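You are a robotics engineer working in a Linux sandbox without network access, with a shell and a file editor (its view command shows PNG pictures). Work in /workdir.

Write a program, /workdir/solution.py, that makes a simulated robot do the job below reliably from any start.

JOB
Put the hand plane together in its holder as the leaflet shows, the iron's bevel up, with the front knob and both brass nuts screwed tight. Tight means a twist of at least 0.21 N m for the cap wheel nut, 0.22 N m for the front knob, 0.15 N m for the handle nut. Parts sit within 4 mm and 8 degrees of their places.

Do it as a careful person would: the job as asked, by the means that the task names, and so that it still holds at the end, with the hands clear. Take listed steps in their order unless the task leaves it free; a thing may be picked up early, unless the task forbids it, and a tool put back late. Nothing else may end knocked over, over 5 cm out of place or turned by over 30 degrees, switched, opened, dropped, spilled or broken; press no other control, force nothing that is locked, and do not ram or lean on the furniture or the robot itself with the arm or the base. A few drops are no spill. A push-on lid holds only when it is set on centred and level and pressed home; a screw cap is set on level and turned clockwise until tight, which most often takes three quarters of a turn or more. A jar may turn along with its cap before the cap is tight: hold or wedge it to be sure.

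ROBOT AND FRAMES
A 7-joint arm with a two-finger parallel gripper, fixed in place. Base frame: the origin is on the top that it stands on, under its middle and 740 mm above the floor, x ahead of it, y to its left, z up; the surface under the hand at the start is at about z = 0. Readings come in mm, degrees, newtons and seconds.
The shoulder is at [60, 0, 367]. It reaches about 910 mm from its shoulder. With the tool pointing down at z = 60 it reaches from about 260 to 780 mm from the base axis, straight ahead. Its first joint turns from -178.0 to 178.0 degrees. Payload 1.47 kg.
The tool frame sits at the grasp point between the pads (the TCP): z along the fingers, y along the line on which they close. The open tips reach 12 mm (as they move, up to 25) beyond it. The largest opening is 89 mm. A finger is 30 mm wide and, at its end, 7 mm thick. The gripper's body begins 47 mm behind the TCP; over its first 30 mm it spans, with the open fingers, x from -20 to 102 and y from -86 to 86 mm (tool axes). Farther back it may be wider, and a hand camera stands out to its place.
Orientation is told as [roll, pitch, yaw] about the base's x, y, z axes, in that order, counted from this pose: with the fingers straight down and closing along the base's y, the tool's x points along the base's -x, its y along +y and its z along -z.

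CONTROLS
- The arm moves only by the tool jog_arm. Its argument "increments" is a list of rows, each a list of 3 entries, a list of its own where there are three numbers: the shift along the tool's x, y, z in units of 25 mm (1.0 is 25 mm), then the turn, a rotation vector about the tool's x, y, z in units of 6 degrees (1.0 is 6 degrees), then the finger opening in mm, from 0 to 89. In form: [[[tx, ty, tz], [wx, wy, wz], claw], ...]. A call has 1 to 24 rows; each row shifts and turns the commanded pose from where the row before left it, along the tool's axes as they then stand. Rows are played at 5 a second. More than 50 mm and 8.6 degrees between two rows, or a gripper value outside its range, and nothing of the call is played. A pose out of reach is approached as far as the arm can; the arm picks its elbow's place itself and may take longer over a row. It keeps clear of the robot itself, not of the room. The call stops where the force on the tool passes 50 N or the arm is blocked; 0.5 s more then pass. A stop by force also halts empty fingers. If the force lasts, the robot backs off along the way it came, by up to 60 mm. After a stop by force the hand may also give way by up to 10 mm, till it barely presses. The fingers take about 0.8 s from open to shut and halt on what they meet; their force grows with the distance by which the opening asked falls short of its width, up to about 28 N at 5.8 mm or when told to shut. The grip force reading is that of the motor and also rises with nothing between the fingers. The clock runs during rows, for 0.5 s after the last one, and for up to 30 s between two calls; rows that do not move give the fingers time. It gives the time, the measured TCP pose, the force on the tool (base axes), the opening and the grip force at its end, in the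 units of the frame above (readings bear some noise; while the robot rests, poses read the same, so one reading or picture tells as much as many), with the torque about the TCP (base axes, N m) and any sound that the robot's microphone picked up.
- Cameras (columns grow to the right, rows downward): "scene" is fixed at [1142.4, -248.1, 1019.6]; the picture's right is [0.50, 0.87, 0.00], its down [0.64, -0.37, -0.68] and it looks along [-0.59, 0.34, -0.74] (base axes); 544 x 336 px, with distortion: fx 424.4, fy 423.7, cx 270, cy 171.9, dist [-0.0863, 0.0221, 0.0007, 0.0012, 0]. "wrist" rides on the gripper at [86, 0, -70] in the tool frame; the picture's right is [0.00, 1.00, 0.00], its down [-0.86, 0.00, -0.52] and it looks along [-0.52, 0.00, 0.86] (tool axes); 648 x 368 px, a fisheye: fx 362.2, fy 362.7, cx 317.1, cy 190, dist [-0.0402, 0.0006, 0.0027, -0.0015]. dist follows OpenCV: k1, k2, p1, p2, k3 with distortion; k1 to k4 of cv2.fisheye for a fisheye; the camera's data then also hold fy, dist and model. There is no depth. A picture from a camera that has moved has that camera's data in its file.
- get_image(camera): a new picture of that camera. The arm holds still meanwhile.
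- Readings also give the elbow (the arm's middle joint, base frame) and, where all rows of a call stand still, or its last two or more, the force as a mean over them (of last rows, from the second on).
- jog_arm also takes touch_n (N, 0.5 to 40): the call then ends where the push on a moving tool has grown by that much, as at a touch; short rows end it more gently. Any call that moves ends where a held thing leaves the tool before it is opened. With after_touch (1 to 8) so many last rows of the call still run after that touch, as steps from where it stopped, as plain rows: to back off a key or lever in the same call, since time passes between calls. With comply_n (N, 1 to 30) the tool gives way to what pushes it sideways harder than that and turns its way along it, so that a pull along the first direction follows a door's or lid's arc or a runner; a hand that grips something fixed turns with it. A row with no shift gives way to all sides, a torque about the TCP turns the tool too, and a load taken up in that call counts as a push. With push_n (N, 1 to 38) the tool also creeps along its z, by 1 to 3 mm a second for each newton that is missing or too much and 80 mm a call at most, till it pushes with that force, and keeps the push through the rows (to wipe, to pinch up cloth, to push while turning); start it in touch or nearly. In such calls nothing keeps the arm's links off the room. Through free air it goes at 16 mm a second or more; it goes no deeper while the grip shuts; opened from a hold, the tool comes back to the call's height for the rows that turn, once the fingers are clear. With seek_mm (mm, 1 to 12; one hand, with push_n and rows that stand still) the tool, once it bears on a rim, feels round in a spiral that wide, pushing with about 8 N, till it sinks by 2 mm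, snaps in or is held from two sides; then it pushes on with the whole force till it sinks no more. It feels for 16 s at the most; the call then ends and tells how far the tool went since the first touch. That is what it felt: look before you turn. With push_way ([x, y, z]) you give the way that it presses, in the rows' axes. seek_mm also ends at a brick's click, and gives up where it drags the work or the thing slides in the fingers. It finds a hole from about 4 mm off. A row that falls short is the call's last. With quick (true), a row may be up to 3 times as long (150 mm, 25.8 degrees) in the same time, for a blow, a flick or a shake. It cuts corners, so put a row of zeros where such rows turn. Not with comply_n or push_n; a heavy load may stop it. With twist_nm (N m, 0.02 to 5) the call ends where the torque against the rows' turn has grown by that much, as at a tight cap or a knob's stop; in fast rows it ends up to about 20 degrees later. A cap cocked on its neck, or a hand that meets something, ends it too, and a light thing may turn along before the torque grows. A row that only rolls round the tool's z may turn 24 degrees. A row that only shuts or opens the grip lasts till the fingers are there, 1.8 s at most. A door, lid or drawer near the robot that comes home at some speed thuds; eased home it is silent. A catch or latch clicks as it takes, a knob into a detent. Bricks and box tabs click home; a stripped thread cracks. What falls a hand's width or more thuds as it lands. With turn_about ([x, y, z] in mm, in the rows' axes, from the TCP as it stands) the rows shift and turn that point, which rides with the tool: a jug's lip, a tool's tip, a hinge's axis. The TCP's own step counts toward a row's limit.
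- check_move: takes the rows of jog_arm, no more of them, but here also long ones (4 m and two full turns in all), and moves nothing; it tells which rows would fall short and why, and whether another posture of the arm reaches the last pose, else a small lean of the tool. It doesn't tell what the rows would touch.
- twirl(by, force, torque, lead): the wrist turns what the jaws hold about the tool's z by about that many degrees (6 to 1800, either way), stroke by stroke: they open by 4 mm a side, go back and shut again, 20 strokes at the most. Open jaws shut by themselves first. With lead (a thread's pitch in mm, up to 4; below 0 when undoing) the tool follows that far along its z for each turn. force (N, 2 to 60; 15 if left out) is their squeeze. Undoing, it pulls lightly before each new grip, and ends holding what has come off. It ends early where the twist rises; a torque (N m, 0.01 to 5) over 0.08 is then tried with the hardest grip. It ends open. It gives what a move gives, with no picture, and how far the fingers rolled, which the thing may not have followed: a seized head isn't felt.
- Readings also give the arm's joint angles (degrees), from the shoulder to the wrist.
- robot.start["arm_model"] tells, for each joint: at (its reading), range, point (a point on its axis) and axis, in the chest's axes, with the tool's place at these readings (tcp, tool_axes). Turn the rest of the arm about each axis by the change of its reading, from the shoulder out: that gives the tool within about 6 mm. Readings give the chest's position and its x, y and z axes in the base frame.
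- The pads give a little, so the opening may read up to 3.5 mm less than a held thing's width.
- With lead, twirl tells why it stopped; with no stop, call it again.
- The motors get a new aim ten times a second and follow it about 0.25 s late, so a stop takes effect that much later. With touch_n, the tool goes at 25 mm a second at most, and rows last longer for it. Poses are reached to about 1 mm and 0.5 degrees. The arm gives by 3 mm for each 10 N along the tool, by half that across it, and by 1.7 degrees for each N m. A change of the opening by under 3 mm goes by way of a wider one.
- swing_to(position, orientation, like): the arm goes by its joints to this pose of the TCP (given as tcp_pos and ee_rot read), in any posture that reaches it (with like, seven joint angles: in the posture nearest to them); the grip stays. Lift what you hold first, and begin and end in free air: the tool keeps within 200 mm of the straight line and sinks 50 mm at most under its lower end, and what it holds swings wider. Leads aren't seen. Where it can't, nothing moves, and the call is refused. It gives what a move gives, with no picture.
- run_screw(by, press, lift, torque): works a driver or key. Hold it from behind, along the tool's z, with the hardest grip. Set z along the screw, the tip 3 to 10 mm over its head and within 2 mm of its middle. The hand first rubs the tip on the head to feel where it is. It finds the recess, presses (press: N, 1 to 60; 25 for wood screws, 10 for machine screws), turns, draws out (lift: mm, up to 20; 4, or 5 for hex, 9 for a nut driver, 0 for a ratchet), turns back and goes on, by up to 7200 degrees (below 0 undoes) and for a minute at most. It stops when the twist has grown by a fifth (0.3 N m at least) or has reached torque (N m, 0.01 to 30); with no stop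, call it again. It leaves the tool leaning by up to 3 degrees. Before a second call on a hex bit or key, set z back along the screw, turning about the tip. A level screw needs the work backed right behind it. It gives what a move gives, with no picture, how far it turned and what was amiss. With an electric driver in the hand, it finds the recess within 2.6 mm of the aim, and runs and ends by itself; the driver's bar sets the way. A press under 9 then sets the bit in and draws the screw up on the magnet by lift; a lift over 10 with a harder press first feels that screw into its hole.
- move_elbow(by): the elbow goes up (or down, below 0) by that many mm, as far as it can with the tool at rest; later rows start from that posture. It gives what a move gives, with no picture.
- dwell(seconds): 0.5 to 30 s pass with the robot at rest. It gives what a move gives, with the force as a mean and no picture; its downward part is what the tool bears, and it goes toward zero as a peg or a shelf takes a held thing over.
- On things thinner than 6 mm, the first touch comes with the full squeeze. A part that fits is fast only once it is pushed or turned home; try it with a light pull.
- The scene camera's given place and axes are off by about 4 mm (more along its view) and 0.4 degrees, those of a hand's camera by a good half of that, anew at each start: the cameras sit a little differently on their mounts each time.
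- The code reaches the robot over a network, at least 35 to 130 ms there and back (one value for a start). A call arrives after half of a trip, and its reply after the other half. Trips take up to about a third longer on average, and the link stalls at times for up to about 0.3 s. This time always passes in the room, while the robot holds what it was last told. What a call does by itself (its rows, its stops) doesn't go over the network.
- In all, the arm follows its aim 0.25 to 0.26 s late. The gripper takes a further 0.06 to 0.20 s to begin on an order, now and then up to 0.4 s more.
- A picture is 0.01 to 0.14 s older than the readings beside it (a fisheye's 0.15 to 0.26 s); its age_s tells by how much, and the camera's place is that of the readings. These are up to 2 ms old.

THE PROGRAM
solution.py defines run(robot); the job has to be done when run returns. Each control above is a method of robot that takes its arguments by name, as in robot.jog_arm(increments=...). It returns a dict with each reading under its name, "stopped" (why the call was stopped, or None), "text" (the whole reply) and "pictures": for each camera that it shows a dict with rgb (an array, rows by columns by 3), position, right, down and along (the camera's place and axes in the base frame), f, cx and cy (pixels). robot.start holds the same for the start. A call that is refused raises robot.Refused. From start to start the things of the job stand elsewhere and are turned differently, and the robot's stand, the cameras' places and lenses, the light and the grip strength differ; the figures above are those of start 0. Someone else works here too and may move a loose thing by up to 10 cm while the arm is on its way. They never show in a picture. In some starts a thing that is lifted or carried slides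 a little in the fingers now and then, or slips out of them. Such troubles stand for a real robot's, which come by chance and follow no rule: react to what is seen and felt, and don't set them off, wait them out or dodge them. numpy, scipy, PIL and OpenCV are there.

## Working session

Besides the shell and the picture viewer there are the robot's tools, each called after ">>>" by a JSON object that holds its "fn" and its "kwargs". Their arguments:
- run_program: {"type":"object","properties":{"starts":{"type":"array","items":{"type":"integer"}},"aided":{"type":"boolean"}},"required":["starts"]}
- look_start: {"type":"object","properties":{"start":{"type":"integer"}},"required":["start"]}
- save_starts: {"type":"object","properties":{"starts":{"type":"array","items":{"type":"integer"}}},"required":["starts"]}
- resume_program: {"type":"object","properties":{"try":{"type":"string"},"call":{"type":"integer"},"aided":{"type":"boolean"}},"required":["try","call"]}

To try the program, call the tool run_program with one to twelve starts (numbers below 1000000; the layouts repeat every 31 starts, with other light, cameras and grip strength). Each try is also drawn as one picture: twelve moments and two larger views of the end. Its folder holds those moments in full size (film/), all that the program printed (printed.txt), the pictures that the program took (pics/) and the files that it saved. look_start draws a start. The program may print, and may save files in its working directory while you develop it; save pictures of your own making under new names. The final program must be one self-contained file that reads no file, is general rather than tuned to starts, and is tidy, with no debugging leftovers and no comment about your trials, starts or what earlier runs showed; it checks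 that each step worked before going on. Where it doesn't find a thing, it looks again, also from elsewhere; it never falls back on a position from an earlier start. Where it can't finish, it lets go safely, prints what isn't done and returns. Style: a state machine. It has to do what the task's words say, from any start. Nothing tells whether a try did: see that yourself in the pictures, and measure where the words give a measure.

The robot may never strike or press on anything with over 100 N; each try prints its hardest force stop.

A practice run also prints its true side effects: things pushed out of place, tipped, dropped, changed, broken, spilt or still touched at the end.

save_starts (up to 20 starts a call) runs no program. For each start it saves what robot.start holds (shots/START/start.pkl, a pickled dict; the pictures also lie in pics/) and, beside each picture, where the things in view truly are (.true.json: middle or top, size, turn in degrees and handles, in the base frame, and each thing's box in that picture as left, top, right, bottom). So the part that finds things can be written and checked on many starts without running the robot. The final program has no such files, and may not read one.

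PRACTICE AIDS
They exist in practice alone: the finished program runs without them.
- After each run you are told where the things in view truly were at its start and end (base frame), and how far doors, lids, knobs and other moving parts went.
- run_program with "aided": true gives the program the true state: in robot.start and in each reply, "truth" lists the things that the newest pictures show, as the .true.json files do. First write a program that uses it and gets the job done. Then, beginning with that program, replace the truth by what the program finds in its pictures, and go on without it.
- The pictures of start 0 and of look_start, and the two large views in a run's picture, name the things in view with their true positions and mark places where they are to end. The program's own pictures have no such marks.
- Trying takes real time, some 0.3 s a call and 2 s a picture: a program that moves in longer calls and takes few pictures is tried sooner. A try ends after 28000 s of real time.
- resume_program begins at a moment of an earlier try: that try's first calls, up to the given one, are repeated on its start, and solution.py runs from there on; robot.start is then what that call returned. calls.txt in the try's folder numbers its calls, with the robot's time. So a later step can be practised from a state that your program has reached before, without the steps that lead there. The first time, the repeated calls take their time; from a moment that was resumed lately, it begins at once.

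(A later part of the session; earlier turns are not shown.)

```bash
cd /workdir/dev; cat m6_job.py
```

```text
# ---------------------------------------------------------------- the job

SETBACKS_PER_PART, APPROACHES_PER_PART = 12, 30
FIRM_STROKES, FIRM_STEPS, FIRM_STEP, FIRM_MARGIN = 4, 24, 1.5, 1.3
TWIST_FACTORS = (1.6, 1.6, 1.5, 1.5, 1.4, 1.3, 1.2, 1.1, 1.1, 1.05, 1.0, 1.0)
SEARCH_OFFSETS = np.vstack([np.zeros((1, 3)), ring((0, 0, 0), 0.9, n=6)[[0, 3, 1, 4, 2, 5]], ring((0, 0, 0), 1.8, n=8)])
SWEEPS = ((0, -90, (400, 450)), (-60, -200, (330, 400)), (60, 20, (330, 400)))


def bearing(point):
    return np.degrees(np.arctan2(point[1], point[0] - SHOULDER[0]))


class Job:
    """The state machine. Each state is a method that returns the next state, or raises Trouble."""

    def __init__(self, robot):
        self.robot, self.arm, self.world = robot, Arm(robot), World(Chain(robot.start))
        self.views, self.record = [], []
        self.begin_part()

    def begin_part(self):
        self.grasp = self.hold = None
        self.failed, self.pushed, self.setbacks, self.approaches = [], [], 0, 0
        self.stood, self.tight, self.thread_left, self.axis = True, False, THREAD_LENGTH, Z

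    @property
    def part(self):
        return PARTS[len(self.world.fitted)]

    @property
    def seat(self):
        return self.world.plane @ self.part.seat

    @property
    def held(self):
        """The held part's pose in the tool's frame, or None."""
        return self.hold and self.hold.pose

    def run(self, state):
        while state:
            try:
                state = state()
            except Exception as trouble:
                print(f"{self.part.name}: {trouble}")
                self.setbacks += 1
                if self.setbacks <= SETBACKS_PER_PART:
                    state = self.recover
                else:
                    state = None if state == self.give_up else self.give_up
        left = [part.name for part in PARTS if part not in self.world.fitted]
        print("Not fitted: " + ", ".join(left) if left else "The plane is assembled.")

    # -- ways and views

    def cloud(self):
        """Points on the hand and on what it holds, in the tool's frame."""
        points = hand_points(round(self.arm.width))
        return points if self.held is None else np.vstack([points, apply(self.held, self.part.cloud)])

    def plain_posture(self):
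        """Joint angles with the hand high over the bench and each joint far from its limits."""
        holder = self.world.holder
        way = 10 if holder is None else bearing(apply(holder, (0, -150, 0)))
        return np.array([way, -8, 0, 118, 0, 70, np.clip(self.arm.joints[6], -140, 140)])

    def unwind(self):
        """Takes the arm joint by joint to the plain posture."""
        arm, world = self.arm, self.world
        arm.aim = arm.tool
        stopped = arm.line(raised(arm.tool, max(280 - arm.tool[2, 3], 0)), still=2)
        q, plain = arm.joints, self.plain_posture()
        poses = world.chain.poses_through([q, np.r_[plain[:4], q[4:]], plain])
        room = min(world.clearance(apply(pose, self.cloud())) for pose in poses)
        if stopped or room < 10 or arm.play(poses, still=2):
            raise Trouble("the arm is twisted and does not get free")
        note("unwound", q, arm.now["joint angles"])
        if np.abs(arm.now["joint angles"] - plain).max() > 40:
            arm.call("swing_to", position=arm.now["tcp_pos"], orientation=arm.now["ee_rot"], like=plain.tolist())
            note("swung", arm.now["joint angles"], arm.now["stopped"])

    def travel(self, goal, opening=None):
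        """Goes to a pose by a free way. Returns False if there is none."""
        arm, world, holding = self.arm, self.world, self.hold is not None
        cloud = self.cloud() if opening is None else np.vstack([self.cloud(), hand_points(opening)])
        if arm.control in (None, "jog_arm") and world.clearance(apply(arm.tool, self.cloud())) > 10:
            if abs(arm.joints[4]) > 100 or arm.flipped and not holding:
                self.unwind()
            elif abs(np.prod(np.sin(np.radians(arm.joints[1:3])))) > 0.2:
                arm.call("move_elbow", by=200)
        way = world.route(arm.tool, arm.joints, goal, cloud, holding)
        plain = world.chain.forward(self.plain_posture())[0]
        if way is None and world.route(arm.tool, arm.joints, plain, cloud, False) is None:
            self.unwind()
            way = world.route(arm.tool, arm.joints, goal, cloud, holding)
        if way is None:
            return False
        arm.aim, arm.claw = arm.tool, arm.claw if opening is None else opening
        if arm.play(way[1::2] or way, still=2):
            raise Trouble(f"the arm was stopped on its way ({arm.now['stopped']})")
        if norm(untwist(inv(goal) @ arm.tool)) > 8:
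            raise Trouble("the arm did not get where it was sent")
        return True

    def look_at(self, target, yaws, elevations, distances):
        """A picture of a point from the first of these places that the arm gets to, in a list."""
        for distance, elevation, yaw in itertools.product(distances, elevations, yaws):
            pose = camera_pose(target, yaw, elevation, distance)
            if self.world.posture(pose, hand_points(89), 20) is not None and self.travel(pose, 89):
                return [self.arm.look()]
        return []

    def look_down(self, target, distances, turn=0):
        yaws = bearing(target) + turn + np.array([0, 40, -40, 90, -90])
        return self.look_at(target, yaws, (75, 60, 90, 50), distances)

    def sweep(self, turn, y, distances):
        """Pictures along the whole bench."""
        targets = [apply(self.world.holder, (x, y, 0)) for x in (-290, 0, 290)]
        targets.sort(key=lambda t: norm(t - self.arm.tool[:3, 3]))
        return [view for target in targets for view in self.look_down(target, distances, turn)]

    def picture_plane(self):
        """New pictures from the places of the last record of the plane, each linked to its earlier one."""
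        views = []
        for before in sorted(self.record, key=lambda v: norm((v.tool - self.arm.tool)[:3, 3])):
            if self.travel(before.tool, 89):
                self.arm.settle(before.tool, 1.0, 2)
                views.append(self.arm.look())
                views[-1].before = before
        return views

    def take_stock(self, views, least):
        """Notes where loose parts stand in these views. Returns those that were seen."""
        world, found = self.world, {}
        wanted = [part for part in PARTS if part not in world.fitted]
        seen = sorted((s for view in views for s in sightings(view, world, wanted)), key=lambda s: -s[0])
        for score, part, pose in seen:
            if (part not in found and score > (least if part is self.part else max(least, 0.7 * (part in world.loose)))
                    and all(norm((pose - other)[:2, 3]) > 22 for other in found.values())):
                found[part] = pose
        note("stock", *["%s %.2f%s" % (p.name, k, "" if p in found and found[p] is q else "-") for k, p, q in seen if k > 0.5][:14])
        world.loose.update(found)
        if IRON in found and world.rest is None:
            world.rest = raised(found[IRON], -REST_HEIGHT)
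        return found

    # -- finding things

    def find_holder(self):
        """Finds the holder and the leaflet; looks from other places too until they show clearly."""
        arm, world = self.arm, self.world
        arm.line(raised(arm.tool, max(350 - arm.tool[2, 3], 0)), 45)
        self.views = []
        for turn in (None, 40, -30, 5):
            if turn is not None:
                place = apply(frame((SHOULDER[0], 0, 0), turn), (330, 0, 380))
                any(self.travel(tool_pose(place, turn + side)) for side in (-25, 25))
            self.views.append(arm.look())
            scene = View(self.robot.get_image(camera="scene")["pictures"]["scene"])
            holder, leaflet, score = find_fixtures(self.views + [scene])
            if score > 0.8:
                break
        if score < 0.7:
            raise Trouble("the holder and the leaflet are not to be seen")
        world.holder, world.plane, world.leaflet = holder, holder, leaflet
        return self.survey

    def survey(self):
        """Looks over the whole bench, from other sides too while a part is missing."""
        views, self.views = self.views, []
        for sweep in SWEEPS:
            views += self.sweep(*sweep)
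            if len(self.take_stock(views, 0.6)) == len(PARTS):
                break
        return self.calibrate

    def calibrate(self):
        """Measures the holder's place and the camera's seat on the hand, and makes a first record of the plane."""
        arm, world, views, record = self.arm, self.world, [], []
        for x, turn, elevations, distances in ((-125, 90, (60, 70), (190, 230)), (-125, 0, (65, 75), (190, 230)),
                                               (125, 0, (75, 65), (260, 290)), (125, 90, (60, 70), (260, 290)),
                                               (125, 180, (65, 75), (260, 290)), (-125, 180, (75, 65), (190, 230))):
            yaws = heading(world.holder) + turn + np.array([0, 25, -25])
            views += self.look_at(apply(world.holder, (x, 0, 14)), yaws, elevations, distances)
        for turn, elevations in ((135, (55, 65)), (90, (80, 70)), (45, (55, 65))):
            yaws = heading(world.holder) + turn + np.array([0, 15, -15, 30, -30])
            record += self.look_at(apply(world.holder, (0, 0, 30)), yaws, elevations, (320, 360))
        holder, mount = world.holder, arm.mount
        for reach in (10, 4, 2):
            holder, mount, count = calibrate(views + record, holder, mount, reach)
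        note("calibrated", len(views), len(record), count, untwist(inv(NOMINAL_MOUNT) @ mount), holder[:2, 3], heading(holder))
        if count < 10:
            raise Trouble("the holder's screws are not to be seen")
        world.holder, arm.mount, self.record = holder, mount, record
        note("studs", stud_contrast(views, holder), stud_contrast(views, holder @ frame(yaw=180)))
        world.plane = max((holder, holder @ frame(yaw=180)), key=lambda plane: stud_contrast(views, plane))
        return self.size_up

    def search(self):
        """Looks for the part round the place where it was last, then on the plane, then all over the bench."""
        world, tried = self.world, []
        last = world.loose.pop(self.part, self.arm.tool)[:3, 3] * (1, 1, 0)
        near_plane = PLANE.distance(world.plane, last[None])[0] < 60
        looks = [lambda: self.look_down(last, (330, 380, 430)), self.picture_plane][::-1 if near_plane else 1]
        for look in looks + [functools.partial(self.sweep, *sweep) for sweep in SWEEPS]:
            views = look()
            for spot in sorted(clues(views, world, self.part), key=lambda s: norm((s - last)[:2])):
                if all(norm(spot - other) > 35 for other in tried):
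                    tried.append(spot)
                    if self.examine(spot, [view for view in views if view.before]):
                        return self.resume
        world.loose.clear()
        self.take_stock(views, 0.6)
        raise Trouble("it is not to be seen")

    def examine(self, spot, plane_views):
        """Looks at a spot from all round. Returns whether the part is there, and notes how it lies."""
        world, part, views = self.world, self.part, []
        note("examine", spot)
        if PLANE.distance(world.plane, spot[None])[0] < part.size / 2 + 15:
            views = list(plane_views) or self.picture_plane()
        for turn in (-100, 20, 140):
            views += self.look_at(spot, bearing(spot) + turn + np.array([0, 30, -30, 60, -60, 100, -100]),
                                  (58, 68, 48, 38), part.size + np.array([190, 250]))
        score, pose = find_pose(views, world, part, spot)
        note("found", score, *[v.index for v in views])
        if score < 0.5:
            return False
        note(*[show(view, part, pose) for view in views][:0])
        if part is IRON and not self.in_seat(pose):
            pose = by_its_bevel(views, pose)
        if part is HANDLE_NUT and pose[:3, 2] @ self.axis < 0:
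            pose = pose @ NUT_REVERSED
        self.axis = pose[:3, 2]
        if world.stands(part, pose):
            pose = frame((*pose[:2, 3], world.height_of(part, pose[:3, 3])), heading(pose))
        world.loose[part] = pose
        return True

    def in_seat(self, pose, above=0.0):
        """Whether the part at this pose is in its seat, or at most that far straight above it."""
        off = apply(pose, self.part.middle) - apply(self.seat, self.part.middle)
        return norm(off - np.clip(off[2], 0, above) * Z) < 2.5 and angle_between(self.part, pose, self.seat) < 6

    def resume(self):
        """Goes on according to where the part was found."""
        pose = self.world.loose[self.part]
        if self.in_seat(pose) and (self.tight or not self.part.round):
            self.views = self.picture_plane()
            return self.book
        if self.part is HANDLE_NUT and self.in_seat(pose @ NUT_REVERSED, THREAD_LENGTH):
            self.axis = Z  # if it does not lift off its rod, it is on its thread after all
        return self.regrip if self.part.round and self.in_seat(pose, THREAD_LENGTH) else self.approach

    # -- taking a part

    def choose_grasp(self, pose):
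        """The grasps that the hand gets to, the best first. Fetches like those that failed are left out."""
        world, part, yaw = self.world, self.part, split_turn(self.arm.tool)[1]
        if world.stands(part, pose):
            fitting = sorted(part.grasps, key=lambda g: (
                not part.round and world.chain.solve(self.seat @ g.tool) is None,
                g.cost + abs(wrap(split_turn(pose @ g.tool)[1] - yaw)) / 400))
            yield from (grasp for grasp in fitting if can_pick(world, part, pose, grasp))
        others = [grasp for grasp in fetches(part, pose)
                  if all(norm(untwist(inv(tool) @ pose @ grasp.tool)) > 18 for tool in self.failed)]
        for margin in (3, 1):
            yield from (grasp for grasp in others if can_pick(world, part, pose, grasp, margin))

    def size_up(self):
        """Sees from both sides which way round a standing part is."""
        world, part, views = self.world, self.part, []
        if part not in world.loose:
            return self.search
        if part.round:
            return self.approach
        pose = world.loose[part]
        for side in (90, -90):
            views += self.look_at(apply(pose, part.middle), heading(pose) + side + np.array([0, 25, -25, 50, -50]),
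                                  (65, 55, 78), part.size + np.array([110, 160]))
        if part not in self.take_stock(views, 0.6):
            return self.search
        if part is IRON:
            world.loose[part] = by_its_bevel(views, world.loose[part])
        return self.approach

    def approach(self):
        """Goes over the part and sees that it is still there."""
< truncated lines 290-342 >
... 1)
        away = np.cross(view.pose[:3, 0], Z)
        starts = [frame(away / norm(away) * shift) @ level for shift in ((0, -3, 3, -6, 6) if self.stood else (0,))]
        fits = [fit_edges([view], pieces, marks, start, spread, (3, 2, 2), on_mat=self.stood) for start in starts]
        level, share = max(fits, key=lambda fit: fit[1])
        note("located", level[:2, 3], heading(level @ lying), share)
        show(view, part, level @ lying)
        if share < (0.35 if self.stood else 0.2):
            raise Trouble("it does not lie where it was seen")
        self.world.loose[part] = level @ lying

    def pick(self):
        """Grips the part, checks the grip by its width, and lifts it."""
        arm, world, part, grasp = self.arm, self.world, self.part, self.grasp
        arm.line(hover_over(world.loose[part] @ grasp.tool, 45), still=2)
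        self.locate(arm.look(), world.loose[part])
        tool = world.loose[part] @ grasp.tool
        self.failed.append(tool)
        if not arm.line(hover_over(tool, 2), 8, touch_n=4):
            arm.line(tool, still=1)
            arm.settle(tool, (0.6, 1.0, 0.5))
        if norm((arm.tool - tool)[:3, 3]) > 5:
            note("short", untwist(inv(tool) @ arm.tool), arm.now["contact_force"])
            raise Trouble("the fingers did not get to it")
        arm.grip(0, 2)
        note("gripped", arm.width, arm.now["grip_force"], arm.now["contact_force"], untwist(inv(tool) @ arm.tool))
        if arm.width < 1.5 or abs(arm.width - grasp.width) > (3 if grasp in part.grasps else 7):
            raise Trouble("the fingers did not close on it")
        self.hold = Hold(arm.look(), part, twist(untwist(inv(arm.tool) @ tool) * (1, 0, 1, 0, 1, 0)) @ inv(grasp.tool))
        self.tight = False
        del world.loose[part]
        self.lift()
        self.failed.clear()
        note("lifted", arm.width, arm.now["contact_force"])
        return self.carry if grasp in part.grasps else self.put_down

    def lift(self):
        """Raises the hand, straight up if it can, until it and what it holds are clear."""
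        arm, world = self.arm, self.world
        for _ in range(6):
            points = apply(arm.tool, self.cloud())
            if world.clearance(points) > 12 and points[:, 2].min() > 40:
                return
            ways = [raised(arm.tool, 45), raised(hover_over(arm.tool, 30), 20), hover_over(arm.tool, 45)]
            least = min(world.clearance(points) - 1, 5)
            goal = next((w for w in ways if world.posture(w, self.cloud(), least) is not None), ways[0])
            arm.aim = arm.tool
            if arm.line(goal, 5, touch_n=12):
                raise Trouble(f"the hand was stopped in lifting ({arm.now['stopped']})")

    def check_hold(self):
        """Sees how the part lies in the fingers now. Returns how sure that is, about 1 at best."""
        if self.arm.width < 1.5:
            raise Trouble("it has slipped out of the fingers")
        return self.hold.follow(self.arm.look())

    def release_poses(self):
        """The tool's poses for setting the held part on open mat, where it can be taken afresh."""
        world, part, here = self.world, self.part, self.arm.tool
        spots = apply(world.holder, [(x, y, 0) for x in range(-330, 331, 30) for y in range(-360, -109, 25)])
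        stretch = np.abs(norm(spots[:, :2] - SHOULDER[:2]) - 480)
        room = np.array([world.clearance(spot[None] + 10 * Z) for spot in spots]) - part.size / 2
        order = norm(spots - here[:3, 3]) / 4 + stretch / 3 - np.minimum(room, 80)
        spots = [spots[i] for i in np.argsort(order) if room[i] > 30 and stretch[i] < 140][:40]

        def suits(tool):
            pose = frame((*(tool @ self.held)[:2, 3], 0), heading(tool @ self.held))
            return (world.posture(raised(tool, 3), hand_points(self.grasp.opening), 8) is not None
                    and (tilt_of(tool @ self.held) > 20
                         or any(can_pick(world, part, pose, g) for g in part.grasps[:None if part.round else 1])))

        costs, turns = releases(part, self.held, self.grasp)
        turns = turns[np.argsort(costs)]
        leans = np.array([tilt_of(turn @ DOWN) for turn in turns])
        for turn in turns[[0, 2, 6, 15] + [np.argmax(leans < most) for most in (56, 36, 16)]]:
            tools = (frame(spot, split_turn(here)[1] - split_turn(turn)[1] + swing) @ turn
                     for spot in spots for swing in (0, 30, -30, 60, -60, 90, -90, 135, -135, 180))
            yield from itertools.islice(filter(suits, tools), 10)

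    def put_down(self):
        """Sets the part down as nearly upright as the hand can."""
        arm, world, part = self.arm, self.world, self.part
        self.check_hold()
        for tool in self.release_poses():
            if self.travel(raised(tool, 30)):
                break
        else:
            raise Trouble("there is no room to set it down")
        if not arm.line(raised(tool, 6), 5, touch_n=4):
            arm.line(raised(tool, -4 - abs(self.hold.slid)), 2, touch_n=3)
        pose = arm.tool @ self.held
        self.axis = pose[:3, 2]
        note("put down", untwist(inv(tool) @ arm.tool), "tilt", tilt_of(pose), "low", apply(pose, part.corners)[:, 2].min())
        for opening in (min(arm.width + 4, 89), self.grasp.opening):
            arm.grip(opening, 2)
        self.hold = None
        arm.line(hover_over(arm.tool, 40), 8)
        self.lift()
        world.loose[part] = frame((*pose[:2, 3], 0), heading(pose))
        return self.size_up if self.stood and tilt_of(pose) < 15 else self.search

    # -- fitting a part

    def seat_tool(self, gap, offset=(0, 0, 0)):
        """The tool's pose with the held part that far over its seat."""
        seat = frame(offset) @ raised(self.seat, gap)
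        if self.part.round:
            seat = frame(seat[:3, 3], heading(self.world.holder) + 90 - split_turn(inv(self.held))[1])
        return seat @ inv(self.held)

    def gap(self):
        """How far the held part's nose is over its seat."""
        return (apply(self.arm.tool @ self.held, self.part.nose) - apply(self.seat, self.part.nose))[2]

    def carry(self):
        """Brings the held part over its seat."""
        hover = self.seat_tool(self.part.rims[0] + 14)
        while self.world.clearance(apply(hover, self.cloud())) < 10 and hover[2, 3] < 400:
            hover = raised(hover, 5)
        if not self.travel(hover):
            raise Trouble("there is no way to its seat")
        return self.insert

    def lower(self, offset):
        """Lowers the held part slowly past each rim. Returns whether it got to its seat or thread."""
        arm, part = self.arm, self.part
        end = THREAD_LENGTH * part.round
        for rim in part.rims:
            for _ in range(3):
                if self.gap() < rim + 2.5 or not arm.line(self.seat_tool(rim + 1.5, offset), 4, touch_n=12):
                    break
            arm.line(self.seat_tool(rim - 4, offset), 0.5, touch_n=15)
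            note("rim", rim, (apply(inv(self.world.plane) @ arm.tool @ self.held, part.nose) - apply(part.seat, part.nose)), arm.now["contact_force"])
            self.check_hold()
            if self.gap() > max(rim - 2, end + 1.2):
                return False
        if self.gap() > end + 1:
            arm.line(self.seat_tool(end, offset), 1.5, touch_n=10)
            note("end", (apply(inv(self.world.plane) @ arm.tool @ self.held, part.nose) - apply(part.seat, part.nose)), arm.now["contact_force"])
            self.check_hold()
        return self.gap() < end + 2.5

    def feel_thread(self, offset):
        """Presses the handle nut lightly on its thread. If it slides past, it is upside down."""
        self.arm.line(self.seat_tool(THREAD_LENGTH - 5, offset), 0.5, touch_n=5)
        self.check_hold()
        if self.gap() < THREAD_LENGTH - 2.5:
            self.hold = Hold(self.arm.look(), self.part, self.held @ NUT_REVERSED)
            raise Trouble("it is upside down")

    def insert(self):
        """Puts the part into its seat; where it catches, lifts it and tries a little aside."""
        arm, part = self.arm, self.part
        if self.check_hold() < 0.78 or self.hold.shifted(14, 8) or abs(arm.width - self.grasp.width) > 4:
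            raise Trouble("it has shifted in the fingers")
        for offset in SEARCH_OFFSETS:
            arm.close_in([self.seat_tool(part.rims[0] + height, offset) for height in (9, 7, 5, 3.5, 2)])
            if self.lower(offset):
                self.thread_left, self.axis = THREAD_LENGTH, Z
                if part is HANDLE_NUT:
                    self.feel_thread(offset)
                return self.tighten if part.round else self.release
            arm.line(raised(arm.aim, part.rims[0] + 6 - self.gap()), 5)
            self.check_hold()
            if self.hold.shifted(9, 2):
                raise Trouble("it has shifted in the fingers")
        raise Trouble("it does not go into its seat")

    def regrip(self):
        """Brings the open fingers round a part that sits on its thread."""
        arm, part = self.arm, self.part
        self.grasp = part.grasps[0]
        self.thread_left = np.clip((self.world.loose[part] - self.seat)[2, 3], 0, THREAD_LENGTH)
        tool = tool_pose((self.seat @ self.grasp.tool)[:3, 3] + self.thread_left * Z, heading(self.world.holder) + 90)
        if not self.travel(raised(tool, 60), self.grasp.opening):
            raise Trouble("there is no way to its seat")
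        if arm.line(tool, 5, touch_n=6):
            raise Trouble("the fingers met something on the way to it")
        arm.settle(tool)
        return self.tighten

    def tighten(self):
        """Screws the part down until the twist rises, or for more turns than its thread has."""
        arm, part, turned, stopped = self.arm, self.part, 0.0, None
        self.hold, self.world.loose[part] = None, self.seat
        while turned < 360 * (THREAD_LENGTH / THREAD_PITCH + 2) and "twist" not in (stopped or ""):
            stopped = arm.call("twirl", by=1800 if turned else 200, force=15, torque=1.2 * part.torque,
                               lead=THREAD_PITCH)
            turned += max(arm.now["fingers rolled"], 60)
            arm.claw = arm.width
            left = max(self.thread_left - turned / 360 * THREAD_PITCH, 0)
            arm.settle(tool_pose((self.seat @ part.grasps[0].tool)[:3, 3] + left * Z, split_turn(arm.tool)[1]))
        note("turned", turned)
        return self.firm_up

    def grip_afresh(self):
        """Takes the screwed part anew with the hardest grip, and with room for the wrist to turn on."""
        arm, grasp = self.arm, self.part.grasps[0]
        arm.grip(grasp.opening, 2)
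        tool = tool_pose((self.seat @ grasp.tool)[:3, 3], split_turn(arm.tool)[1] + 72 * (arm.joints[6] > 0))
        arm.line(tool, still=1)
        arm.settle(tool)
        arm.grip(0, 3)

    def firm_up(self):
        """Turns the part on by small steps, till the twist read between them is well over what is asked."""
        arm, part, best = self.arm, self.part, 0.0
        for _ in range(FIRM_STROKES):
            self.grip_afresh()
            twists = [0.0] * 3
            for _ in range(FIRM_STEPS):
                if arm.line(arm.aim @ frame(yaw=FIRM_STEP)):
                    raise Trouble(f"the hand was stopped in turning it ({arm.now['stopped']})")
                twists.append(arm.now["moment"][2])
                best = max(best, np.mean(twists[-4:]))
                if best >= FIRM_MARGIN * part.torque:
                    return self.count_as_tight(best)
            note("firm", "best", best, "grip", arm.now["grip_force"], arm.now["contact_force"], self.true_yaw(), " ".join("%d" % round(100 * t) for t in twists[3:]))
        if best < 0.6 * part.torque:
            self.axis = -self.axis
            raise Trouble("it does not get tight")
        return self.force_home

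    def force_home(self):
        """Where the fingers slip, they twist hardest in a steady turn: sees how high the twist rises in one."""
        arm, part = self.arm, self.part
        for factor in TWIST_FACTORS:
            self.grip_afresh()
            stopped = arm.play([arm.aim @ frame(yaw=3 * k) for k in range(1, 25)], twist_nm=factor * part.torque)
            note("steady", factor, stopped, arm.now["joint angles"][6], self.true_yaw())
            if stopped:
                return self.count_as_tight(factor * part.torque)
        raise Trouble("the fingers slip before it is tight")

    def count_as_tight(self, twist_reached):
        print(f"{self.part.name}: tightened with {twist_reached:.2f} N m")
        self.tight = True
        return self.release

    def release(self):
        """Lets go of the part in its seat and raises the hand."""
        arm = self.arm
        arm.grip(max(self.grasp.width + 10, arm.width), 2)
        self.hold, self.world.loose[self.part] = None, self.seat
        arm.line(raised(arm.tool, 50), 12)
        return self.inspect

    def inspect(self):
        """Sees that the part is in its seat."""
        part, self.views = self.part, self.picture_plane()
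        pose, share = fit_edges(self.views, part.pieces, part.marks, self.seat,
                                (2, 2, 2, 2, 2, 0 if part.round else 2), (4, 3, 2), on_mat=False)
        note("seated", untwist(inv(self.seat) @ pose), share, len(self.views))
        note(*[show(view, part, pose) for view in self.views][:0])
        if share < 0.5 or not self.in_seat(pose):
            raise Trouble("it is not seen in its seat")
        return self.book

    def book(self):
        """Counts the part as fitted, and keeps the last pictures as the new record of the plane."""
        world = self.world
        for view in self.views:
            self.record[self.record.index(view.before)], view.before = view, None
        del world.loose[self.part]
        world.fitted.append(self.part)
        self.begin_part()
        return self.size_up if len(world.fitted) < len(PARTS) else None

    # -- when a step has failed

    def recover(self):
        """Gets clear, sets down what is still held, and looks for the part again."""
        arm = self.arm
        arm.aim = arm.tool
        arm.play([], 2)
        if self.hold is None or arm.width < 1.5:
            self.hold = None
            arm.grip(min(max(arm.width + 10, arm.claw), 89), 2)
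        self.lift()
        if self.hold:
            return self.put_down
        return self.search if self.record else self.find_holder

    def give_up(self):
        """Sets down what is held, lets go and gets clear."""
        arm = self.arm
        if self.hold and arm.width > 1.5:
            try:
                self.put_down()
            except Trouble:
                arm.line(moved_to(arm.tool, arm.tool[:3, 3] * (1, 1, 0)), 5, touch_n=3)
        self.hold = None
        arm.grip(min(arm.width + 15, 89), 2)
        self.lift()


def run(robot):
    job = Job(robot)
    job.run(job.find_holder)
```

```bash
cd /workdir/dev; sed -n 286,346p m6_job.py; cat m5_arm.py; cat m9_debug.py
```

```text
        return self.approach

    def approach(self):
        """Goes over the part and sees that it is still there."""
        arm, world, part = self.arm, self.world, self.part
        self.approaches += 1
        if self.approaches > APPROACHES_PER_PART:
            return self.give_up
        pose = world.loose[part]
        for grasp in itertools.islice(self.choose_grasp(pose), 8):
            tool = pose @ grasp.tool
            if any(self.travel(hover_over(tool, h), grasp.opening) for h in (100, 70)) and arm.reaches(tool):
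                break
        else:
            return self.nudge
        self.grasp, self.stood = grasp, world.stands(part, pose)
        note("grasp", grasp in part.grasps, "w", grasp.width, "lean", tilt_of(pose @ grasp.tool @ DOWN), "cost", grasp.cost, "stood", self.stood)
        if not self.stood:
            return self.pick
        view = arm.look()
        seen = self.take_stock([view], 0.5).get(part)
        if seen is None:
            return self.search
        turn = 0 if part.round else wrap(2 * (heading(seen) - heading(pose))) / 2
        if norm((seen - pose)[:3, 3]) > 12 or abs(turn) > 12:
            return self.size_up
        self.locate(view, frame(seen[:3, 3], heading(pose) + turn))
        return self.pick

    def nudge(self):
        """Pushes a part that the fingers cannot take towards open room, each time in a new way."""
        arm, world, part = self.arm, self.world, self.part
        new = (push for push in pushes(world, part, world.loose[part])
               if all(norm(untwist(inv(tool) @ push[0])) > 18 for tool in self.pushed))
        for first, last in itertools.islice(new, 12):
            if self.travel(hover_over(first, 50), 0) and arm.reaches(first):
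                break
        else:
            self.failed.clear()
            raise Trouble("the hand does not get to it")
        note("push", first[:3, 3], last[:3, 3], split_turn(first))
        self.pushed.append(first)
        if arm.line(first, 5, touch_n=4):
            raise Trouble("the fingers met something on the way to it")
        arm.settle(first, 0.6, 3)
        arm.line(last, 3, touch_n=6)
        self.failed.clear()
        arm.line(hover_over(arm.tool, 15), 5, touch_n=6)
        self.lift()
        return self.search

    def locate(self, view, pose):
        """Refines the part's place and heading on a close picture."""
        part, level = self.part, frame(pose[:3, 3])
        lying = inv(level) @ pose
        pieces, marks = ([apply(lying, points) for points in group] for group in (part.pieces, part.marks))
        spread = bench_spread(part) if self.stood else (0.5, 0.5, 0, 0, 0, 1)
        away = np.cross(view.pose[:3, 0], Z)
        starts = [frame(away / norm(away) * shift) @ level for shift in ((0, -3, 3, -6, 6) if self.stood else (0,))]
        fits = [fit_edges([view], pieces, marks, start, spread, (3, 2, 2), on_mat=self.stood) for start in starts]
        level, share = max(fits, key=lambda fit: fit[1])


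# ---------------------------------------------------------------- moving

class Arm:
    """The arm and its hand; `aim` is the pose that it was last told to take."""

    def __init__(self, robot):
        self.robot, self.now, self.mount = robot, robot.start, NOMINAL_MOUNT
        self.aim, self.claw, self.control = self.tool, 89.0, None

    @property
    def tool(self):
        return frame(self.now["tcp_pos"], *self.now["ee_rot"][::-1]) @ DOWN

    @property
    def joints(self):
        """The joint angles; of the two sets that give the arm its shape, the one with the third near zero."""
        q = np.array(self.now["joint angles"], float)
        return np.r_[wrap(q[0] + 180), -q[1], wrap(q[2] + 180), q[3:]] if self.flipped else q

    @property
    def flipped(self):
        """Whether the shoulder has turned over, which leaves its joints little room."""
        return abs(self.now["joint angles"][2]) >= 90

    @property
    def width(self):
        return self.now["gripper_width"]

    def call(self, control, **arguments):
        """Runs a control after which the arm holds the pose that it has reached."""
        self.now = getattr(self.robot, control)(**arguments)
        self.aim, self.control = self.tool, control
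        return self.now["stopped"]

    def play(self, poses, still=0, **options):
        """Goes through the poses, with a pause at each sharp corner. Returns why it stopped, or None."""
        steps, last, before = [], self.aim, np.zeros(3)
        for pose in poses:
            shift = pose[:3, 3] - last[:3, 3]
            if min(norm(shift), norm(before)) > 12 and shift @ before < 0.7 * norm(shift) * norm(before):
                steps.append(np.zeros(6))
            steps.append(untwist(inv(last) @ pose))
            last, before = pose, shift
        rows = [[(s[:3] / 25).tolist(), (s[3:] / 6).tolist(), float(self.claw)] for s in steps + [np.zeros(6)] * still]
        for first in range(0, len(rows), 24):
            if self.call("jog_arm", increments=rows[first:first + 24], **options):
                return self.now["stopped"]
        self.aim = last
        return None

    def line(self, goal, step=25.0, still=0, **options):
        """Goes straight to a pose in rows no longer than `step`."""
        shift, turn = goal[:3, 3] - self.aim[:3, 3], untwist(inv(self.aim) @ goal)[3:]
        n = int(max(1, np.ceil(norm(shift) / step), np.ceil(norm(turn) / 6)))
        poses = [moved_to(self.aim @ twist(np.r_[0, 0, 0, turn * u]), self.aim[:3, 3] + shift * u)
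                 for u in np.arange(1, n + 1) / n]
        return self.play(poses, still, **options)

    def reaches(self, goal):
        """Whether the robot would go straight to a pose."""
        step = untwist(inv(self.aim) @ goal)
        row = [(step[:3] / 25).tolist(), (step[3:] / 6).tolist(), float(self.claw)]
        return "fall short" not in self.robot.check_move(increments=[row])["text"]

    def settle(self, goal, within=(0.4, 0.4, 0.8), tries=6):
        """Corrects the aim by the readings until the tool is that near to a pose."""
        for _ in range(tries):
            error = untwist(inv(self.tool) @ goal)
            if np.all(np.abs(error[:3]) <= within) and norm(error[3:]) < 0.3:
                break
            self.aim = moved_to(self.tool, self.tool[:3, 3] + 0.2 * (goal[:3, 3] - self.tool[:3, 3]))
            self.line(goal, still=1)
        self.aim = goal

    def close_in(self, poses):
        """Goes through the poses, and corrects the aim by the mean error of the readings at them."""
        for count, pose in enumerate(poses, 1):
            if self.line(pose, 10, still=int(count == 1), touch_n=15):
                return
            self.aim = pose @ twist(untwist(inv(pose) @ self.tool) / count)

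    def grip(self, opening, still=1):
        self.claw = opening
        self.play([], still)

    def look(self):
        picture = self.robot.get_image(camera="wrist")["pictures"]["wrist"]
        return View(picture, self.tool, self.mount, self.width)


def camera_pose(target, yaw, elevation, distance):
    """The tool's pose at which the wrist camera looks down at a point from that angle and distance."""
    tool = frame(yaw=yaw, pitch=elevation - 58.85) @ DOWN
    camera = tool @ NOMINAL_MOUNT
    return moved_to(tool, np.asarray(target) - camera[:3, 2] * distance - camera[:3, 3])




# ================================================================ DEV ONLY
import pickle, io, base64, traceback, time, zlib
np.set_printoptions(suppress=True, precision=2, linewidth=200)
DBG = dict(calls=0, t=0, views=[], shows=[], truth={}, snaps={}, state='', dropped={}, exams=[])
_print = print
LOG = open('log.txt', 'w')
def print(*a, **k): _print(*a, file=LOG, flush=True)
def note(*a):
    if not a: return
    print('  ', *[('%.2f' % x if isinstance(x, (float, np.floating)) else x) for x in a])
def show(view, part, pose):
    DBG['shows'].append((getattr(view, 'index', -1), part.name, pose, DBG['state']))
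def brief(o):
    skip = ('joint angles', 'elbow', 'chest', 'contact_force', 'grip_force', 'joints allow')
    return ' | '.join(l for l in o['text'].split('\n') if not l.startswith(skip))[:600]
class Spy:
    def __init__(s, r): s.r = r; s.start = r.start; s.Refused = r.Refused
    def __getattr__(s, n):
        def f(**k):
            DBG['calls'] += 1
            if n == 'twirl' and FAST:
                k['by'] = 100 if k['by'] > 100 else 6
                o = s.r.twirl(**k); o['stopped'] = 'twist (skipped)'; return o
            o = getattr(s.r, n)(**k)
            DBG['t'] = o.get('t', DBG['t'])
            for t in o.get('truth') or []: DBG['truth'][t['name']] = t
            if n in ('twirl',) or 'push_n' in k or 'twist_nm' in k or 'sound' in o['text'] or 'hear' in o['text']: print('    #%d %s %s' % (DBG['calls'], n, {a: b for a, b in k.items() if a != 'increments'}), brief(o))
            elif o.get('stopped'): print('    #%d stopped' % DBG['calls'], o['stopped'][:50 if 'as was asked' in o['stopped'] else 300])
            return o
        return f
_look = Arm.look
def look(self):
    v = _look(self); v.index = len(DBG['views'])
    DBG['views'].append(dict(picture=v.lens, tool=v.tool, opening=v.opening, state=DBG['state'], call=DBG['calls'], truth=dict(DBG['truth'])))
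    if DBG['truth'] and DBG.get('part') and not DBG['state'].startswith(('find_h','surv','calib')):
        t = DBG['truth'].get(DBG['part'])
        j = DBG.get('job')
        if t and j is not None and j.held is not None:
            P = v.tool @ j.held; c = apply(P, j.part.middle)
            print('      truth-held', np.round(np.array(t['centre']) - c, 1), 'yaw %.0f tilt %s/%.0f' % (wrap(t['yaw'] - heading(P)), t['tilt'], tilt_of(P)))
        elif t and t != DBG.get('said'): print('      truth', t['name'], t['centre'], t['yaw'], t['tilt'], t['foot_top_z']); DBG['said'] = t
    return v
Arm.look = look
_OBJ = {p.name: p for p in PARTS}
for p in PARTS:
    for i, g in enumerate(p.grasps): _OBJ['%s/%d' % (p.name, i)] = g
_OBJ.update(Hold=Hold, Grasp=Grasp)
_IDS = {id(o): k for k, o in _OBJ.items()}
class Pk(pickle.Pickler):
    def persistent_id(s, o): return _IDS.get(id(o))
class Un(pickle.Unpickler):
    def persistent_load(s, k): return _OBJ[k]
def dumps(x):
    b = io.BytesIO(); Pk(b).dump(x); return b.getvalue()
_find_pose = find_pose
def find_pose(views, world, part, spot):
    DBG['exams'].append(dumps(dict(views=[(v.index, v.before and v.before.index) for v in views], part=part, spot=spot, call=DBG['calls'], truth=DBG['truth'].get(part.name),
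                                   world={k: v for k, v in vars(world).items() if k != 'chain'})))
    print('   exam', len(DBG['exams']) - 1)
    return _find_pose(views, world, part, spot)
def snapshot(job, state):
    j = {k: v for k, v in vars(job).items() if k not in ('arm', 'world', 'robot', 'views', 'record') and not isinstance(v, View) and not callable(v)}
    DBG['snaps'][DBG['calls']] = dumps(dict(state=state.__name__, job=j, record=[v.index for v in job.record], dropped=DBG['dropped'], world={k: v for k, v in vars(job.world).items() if k != 'chain'}, chain=vars(job.world.chain),
                    arm=dict(aim=job.arm.aim, claw=job.arm.claw, mount=job.arm.mount, now={k: v for k, v in job.arm.now.items() if k not in ('pictures', 'truth')})))
_play = Arm.play
def play(self, poses, still=0, **o):
    # test of the recovery: let go of the part somewhere on the carry
    j = DBG.get('job')
    if DROP and DBG['state'].startswith('carry') and len(poses) > 1 and j.part.name not in DBG['dropped'] and (DROP_PARTS is None or PARTS.index(j.part) in DROP_PARTS):
        rng = np.random.default_rng(int(abs(j.world.holder[0, 3]) * 1000 + DBG['calls'] + SEED))
        k = min(len(poses) - 1, int(len(poses) * rng.uniform(*DROP)))
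        DBG['dropped'][j.part.name] = 1
        _play(self, poses[:k]); self.claw = min(self.width + 12, 89)
        _play(self, poses[k:k + 1], 2); self.claw = 0; _play(self, [], 3)
        print('   DROPPED at', k, 'of', len(poses), self.tool[:3, 3], 'plane', apply(inv(j.world.plane), self.tool[:3, 3]))
        self.now['stopped'] = 'test drop'; return 'test drop'
    return _play(self, poses, still, **o)
Arm.play = play
_follow = Hold.follow
def follow(self, view):
    match = _follow(self, view); j = DBG['job']
    note("hold", self.tipped, self.slid, "match", match, "width", j.arm.width, "gap", j.gap())
    show(view, j.part, view.tool @ self.pose)
    return match
Hold.follow = follow
def true_yaw(self):
    if not DBG['truth']: return None
    for cam in ('wrist', 'scene'):
        r = self.robot.r.get_image(camera=cam); DBG['calls'] += 1; a = [t['yaw'] for t in r.get('truth', []) if t['name'] == self.part.name]
        if a:
            first = [v['truth'][self.part.name]['yaw'] for v in DBG['views'] if v['state'] == 'insert ' + self.part.name and self.part.name in v['truth']]
            return 'total %.0f' % wrap(first[-1] - a[0]) if first else a[0]
Job.true_yaw = true_yaw
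_firm = Job.firm_up
def firm_up(self):
    if FAST: return self.count_as_tight(0)
    note('before firm', self.true_yaw()); return _firm(self)
Job.firm_up = firm_up
_in_seat = Job.in_seat
Job.in_seat = lambda s, pose, above=0.0: _in_seat(s, pose, THREAD_LENGTH + 1 if FAST and s.part.round else above)
class Halt(BaseException): pass
def watch(job):
    def wrapped(name):
        f = getattr(Job, name)
        def g(self):
            part = self.part.name if len(self.world.fitted) < 8 else '-'
            DBG['state'] = name + ' ' + part; DBG['part'] = part
            snapshot(self, g)
            print('[%d t=%.0f v%d] %s' % (DBG['calls'], DBG['t'], len(DBG['views']), DBG['state']))
            if STOP and DBG['state'].startswith(STOP) and DBG['calls'] != DBG.get('first'): raise Halt()
            try: return f(self)
            except (Trouble, self.robot.Refused) as e:
                if 'test drop' not in str(e):
                    print('   TROUBLE', DBG['state'], e); DBG['troubles'] = DBG.get('troubles', 0) + 1
                    if self.setbacks + 1 >= MAXT: raise Halt()
                raise
            except Exception:
                print(traceback.format_exc()[-1500:]); raise Halt()
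        g.__name__ = name
        setattr(Job, name, g)
    for n in STATES:
        if hasattr(Job, n): wrapped(n)
STATES = 'find_holder survey calibrate search approach pick carry insert tighten firm_up force_home release regrip put_down recover give_up inspect nudge resume size_up'.split()
def run(robot):
    spy = Spy(robot)
    for t in robot.start.get('truth') or []: DBG['truth'][t['name']] = t
    try:
        if RESUME:
            d = Un(io.BytesIO(zlib.decompress(base64.b64decode(RESUME[1])))).load(); DBG['calls'] = DBG['first'] = RESUME[0]
            spy.start = d['arm']['now']; DBG['dropped'] = d.get('dropped', {})
            Chain.__init__ = lambda s, start: vars(s).update(d['chain'])
            job = Job(spy); d['job'].pop('picks', 0); vars(job).update(d['job']); vars(job.world).update(d['world']); vars(job.arm).update(d['arm'])
            for v in pickle.loads(base64.b64decode(RESUME[2])):
                v['picture']['rgb'] = cv2.imdecode(v['picture']['rgb'], 1)
                job.record.append(View(v['picture'], v['tool'], job.arm.mount, v['opening'])); job.record[-1].index = len(DBG['views']); DBG['views'].append(v)
            first = d['state']
            if AT: DBG['calls'] = DBG['first'] = AT; job.arm.now = robot.start if 'tcp_pos' in robot.start else robot.dwell(seconds=0.5); job.arm.aim = job.arm.tool
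        else:
            job = Job(spy); first = 'find_holder'
        DBG['part'] = job.part.name if len(job.world.fitted) < 8 else None
        watch(job)
        DBG['job'] = job
        if EXPERIMENT: EXPERIMENT(job)
        else: job.run(getattr(job, first))
    except Halt:
        pass
    except Exception:
        print(traceback.format_exc()[-1500:])
    print('END calls', DBG['calls'], 't', DBG['t'], 'pictures', len(DBG['views']), 'cpu %.0f' % time.process_time())
    j = DBG.get('job')
    print('FITTED', len(j.world.fitted), 'troubles', DBG.get('troubles', 0))
    L = open('log.txt').read().split('\n')
    _print(' ; '.join(l.strip()[:70] for l in L if 'TROUBLE' in l or 'Error' in l or l.startswith(('FITTED', 'END')))[-400:])
    for v in DBG['views']:
        v['picture'] = dict(v['picture'], rgb=cv2.imencode('.png', v['picture']['rgb'])[1])
    pickle.dump(dict(views=DBG['views'], shows=DBG['shows'], snaps=DBG['snaps'], exams=DBG['exams'], mount=j.arm.mount, plane=j.world.plane, holder=j.world.holder, leaflet=j.world.leaflet), open('dbg.pkl', 'wb'))
EXPERIMENT = None
```

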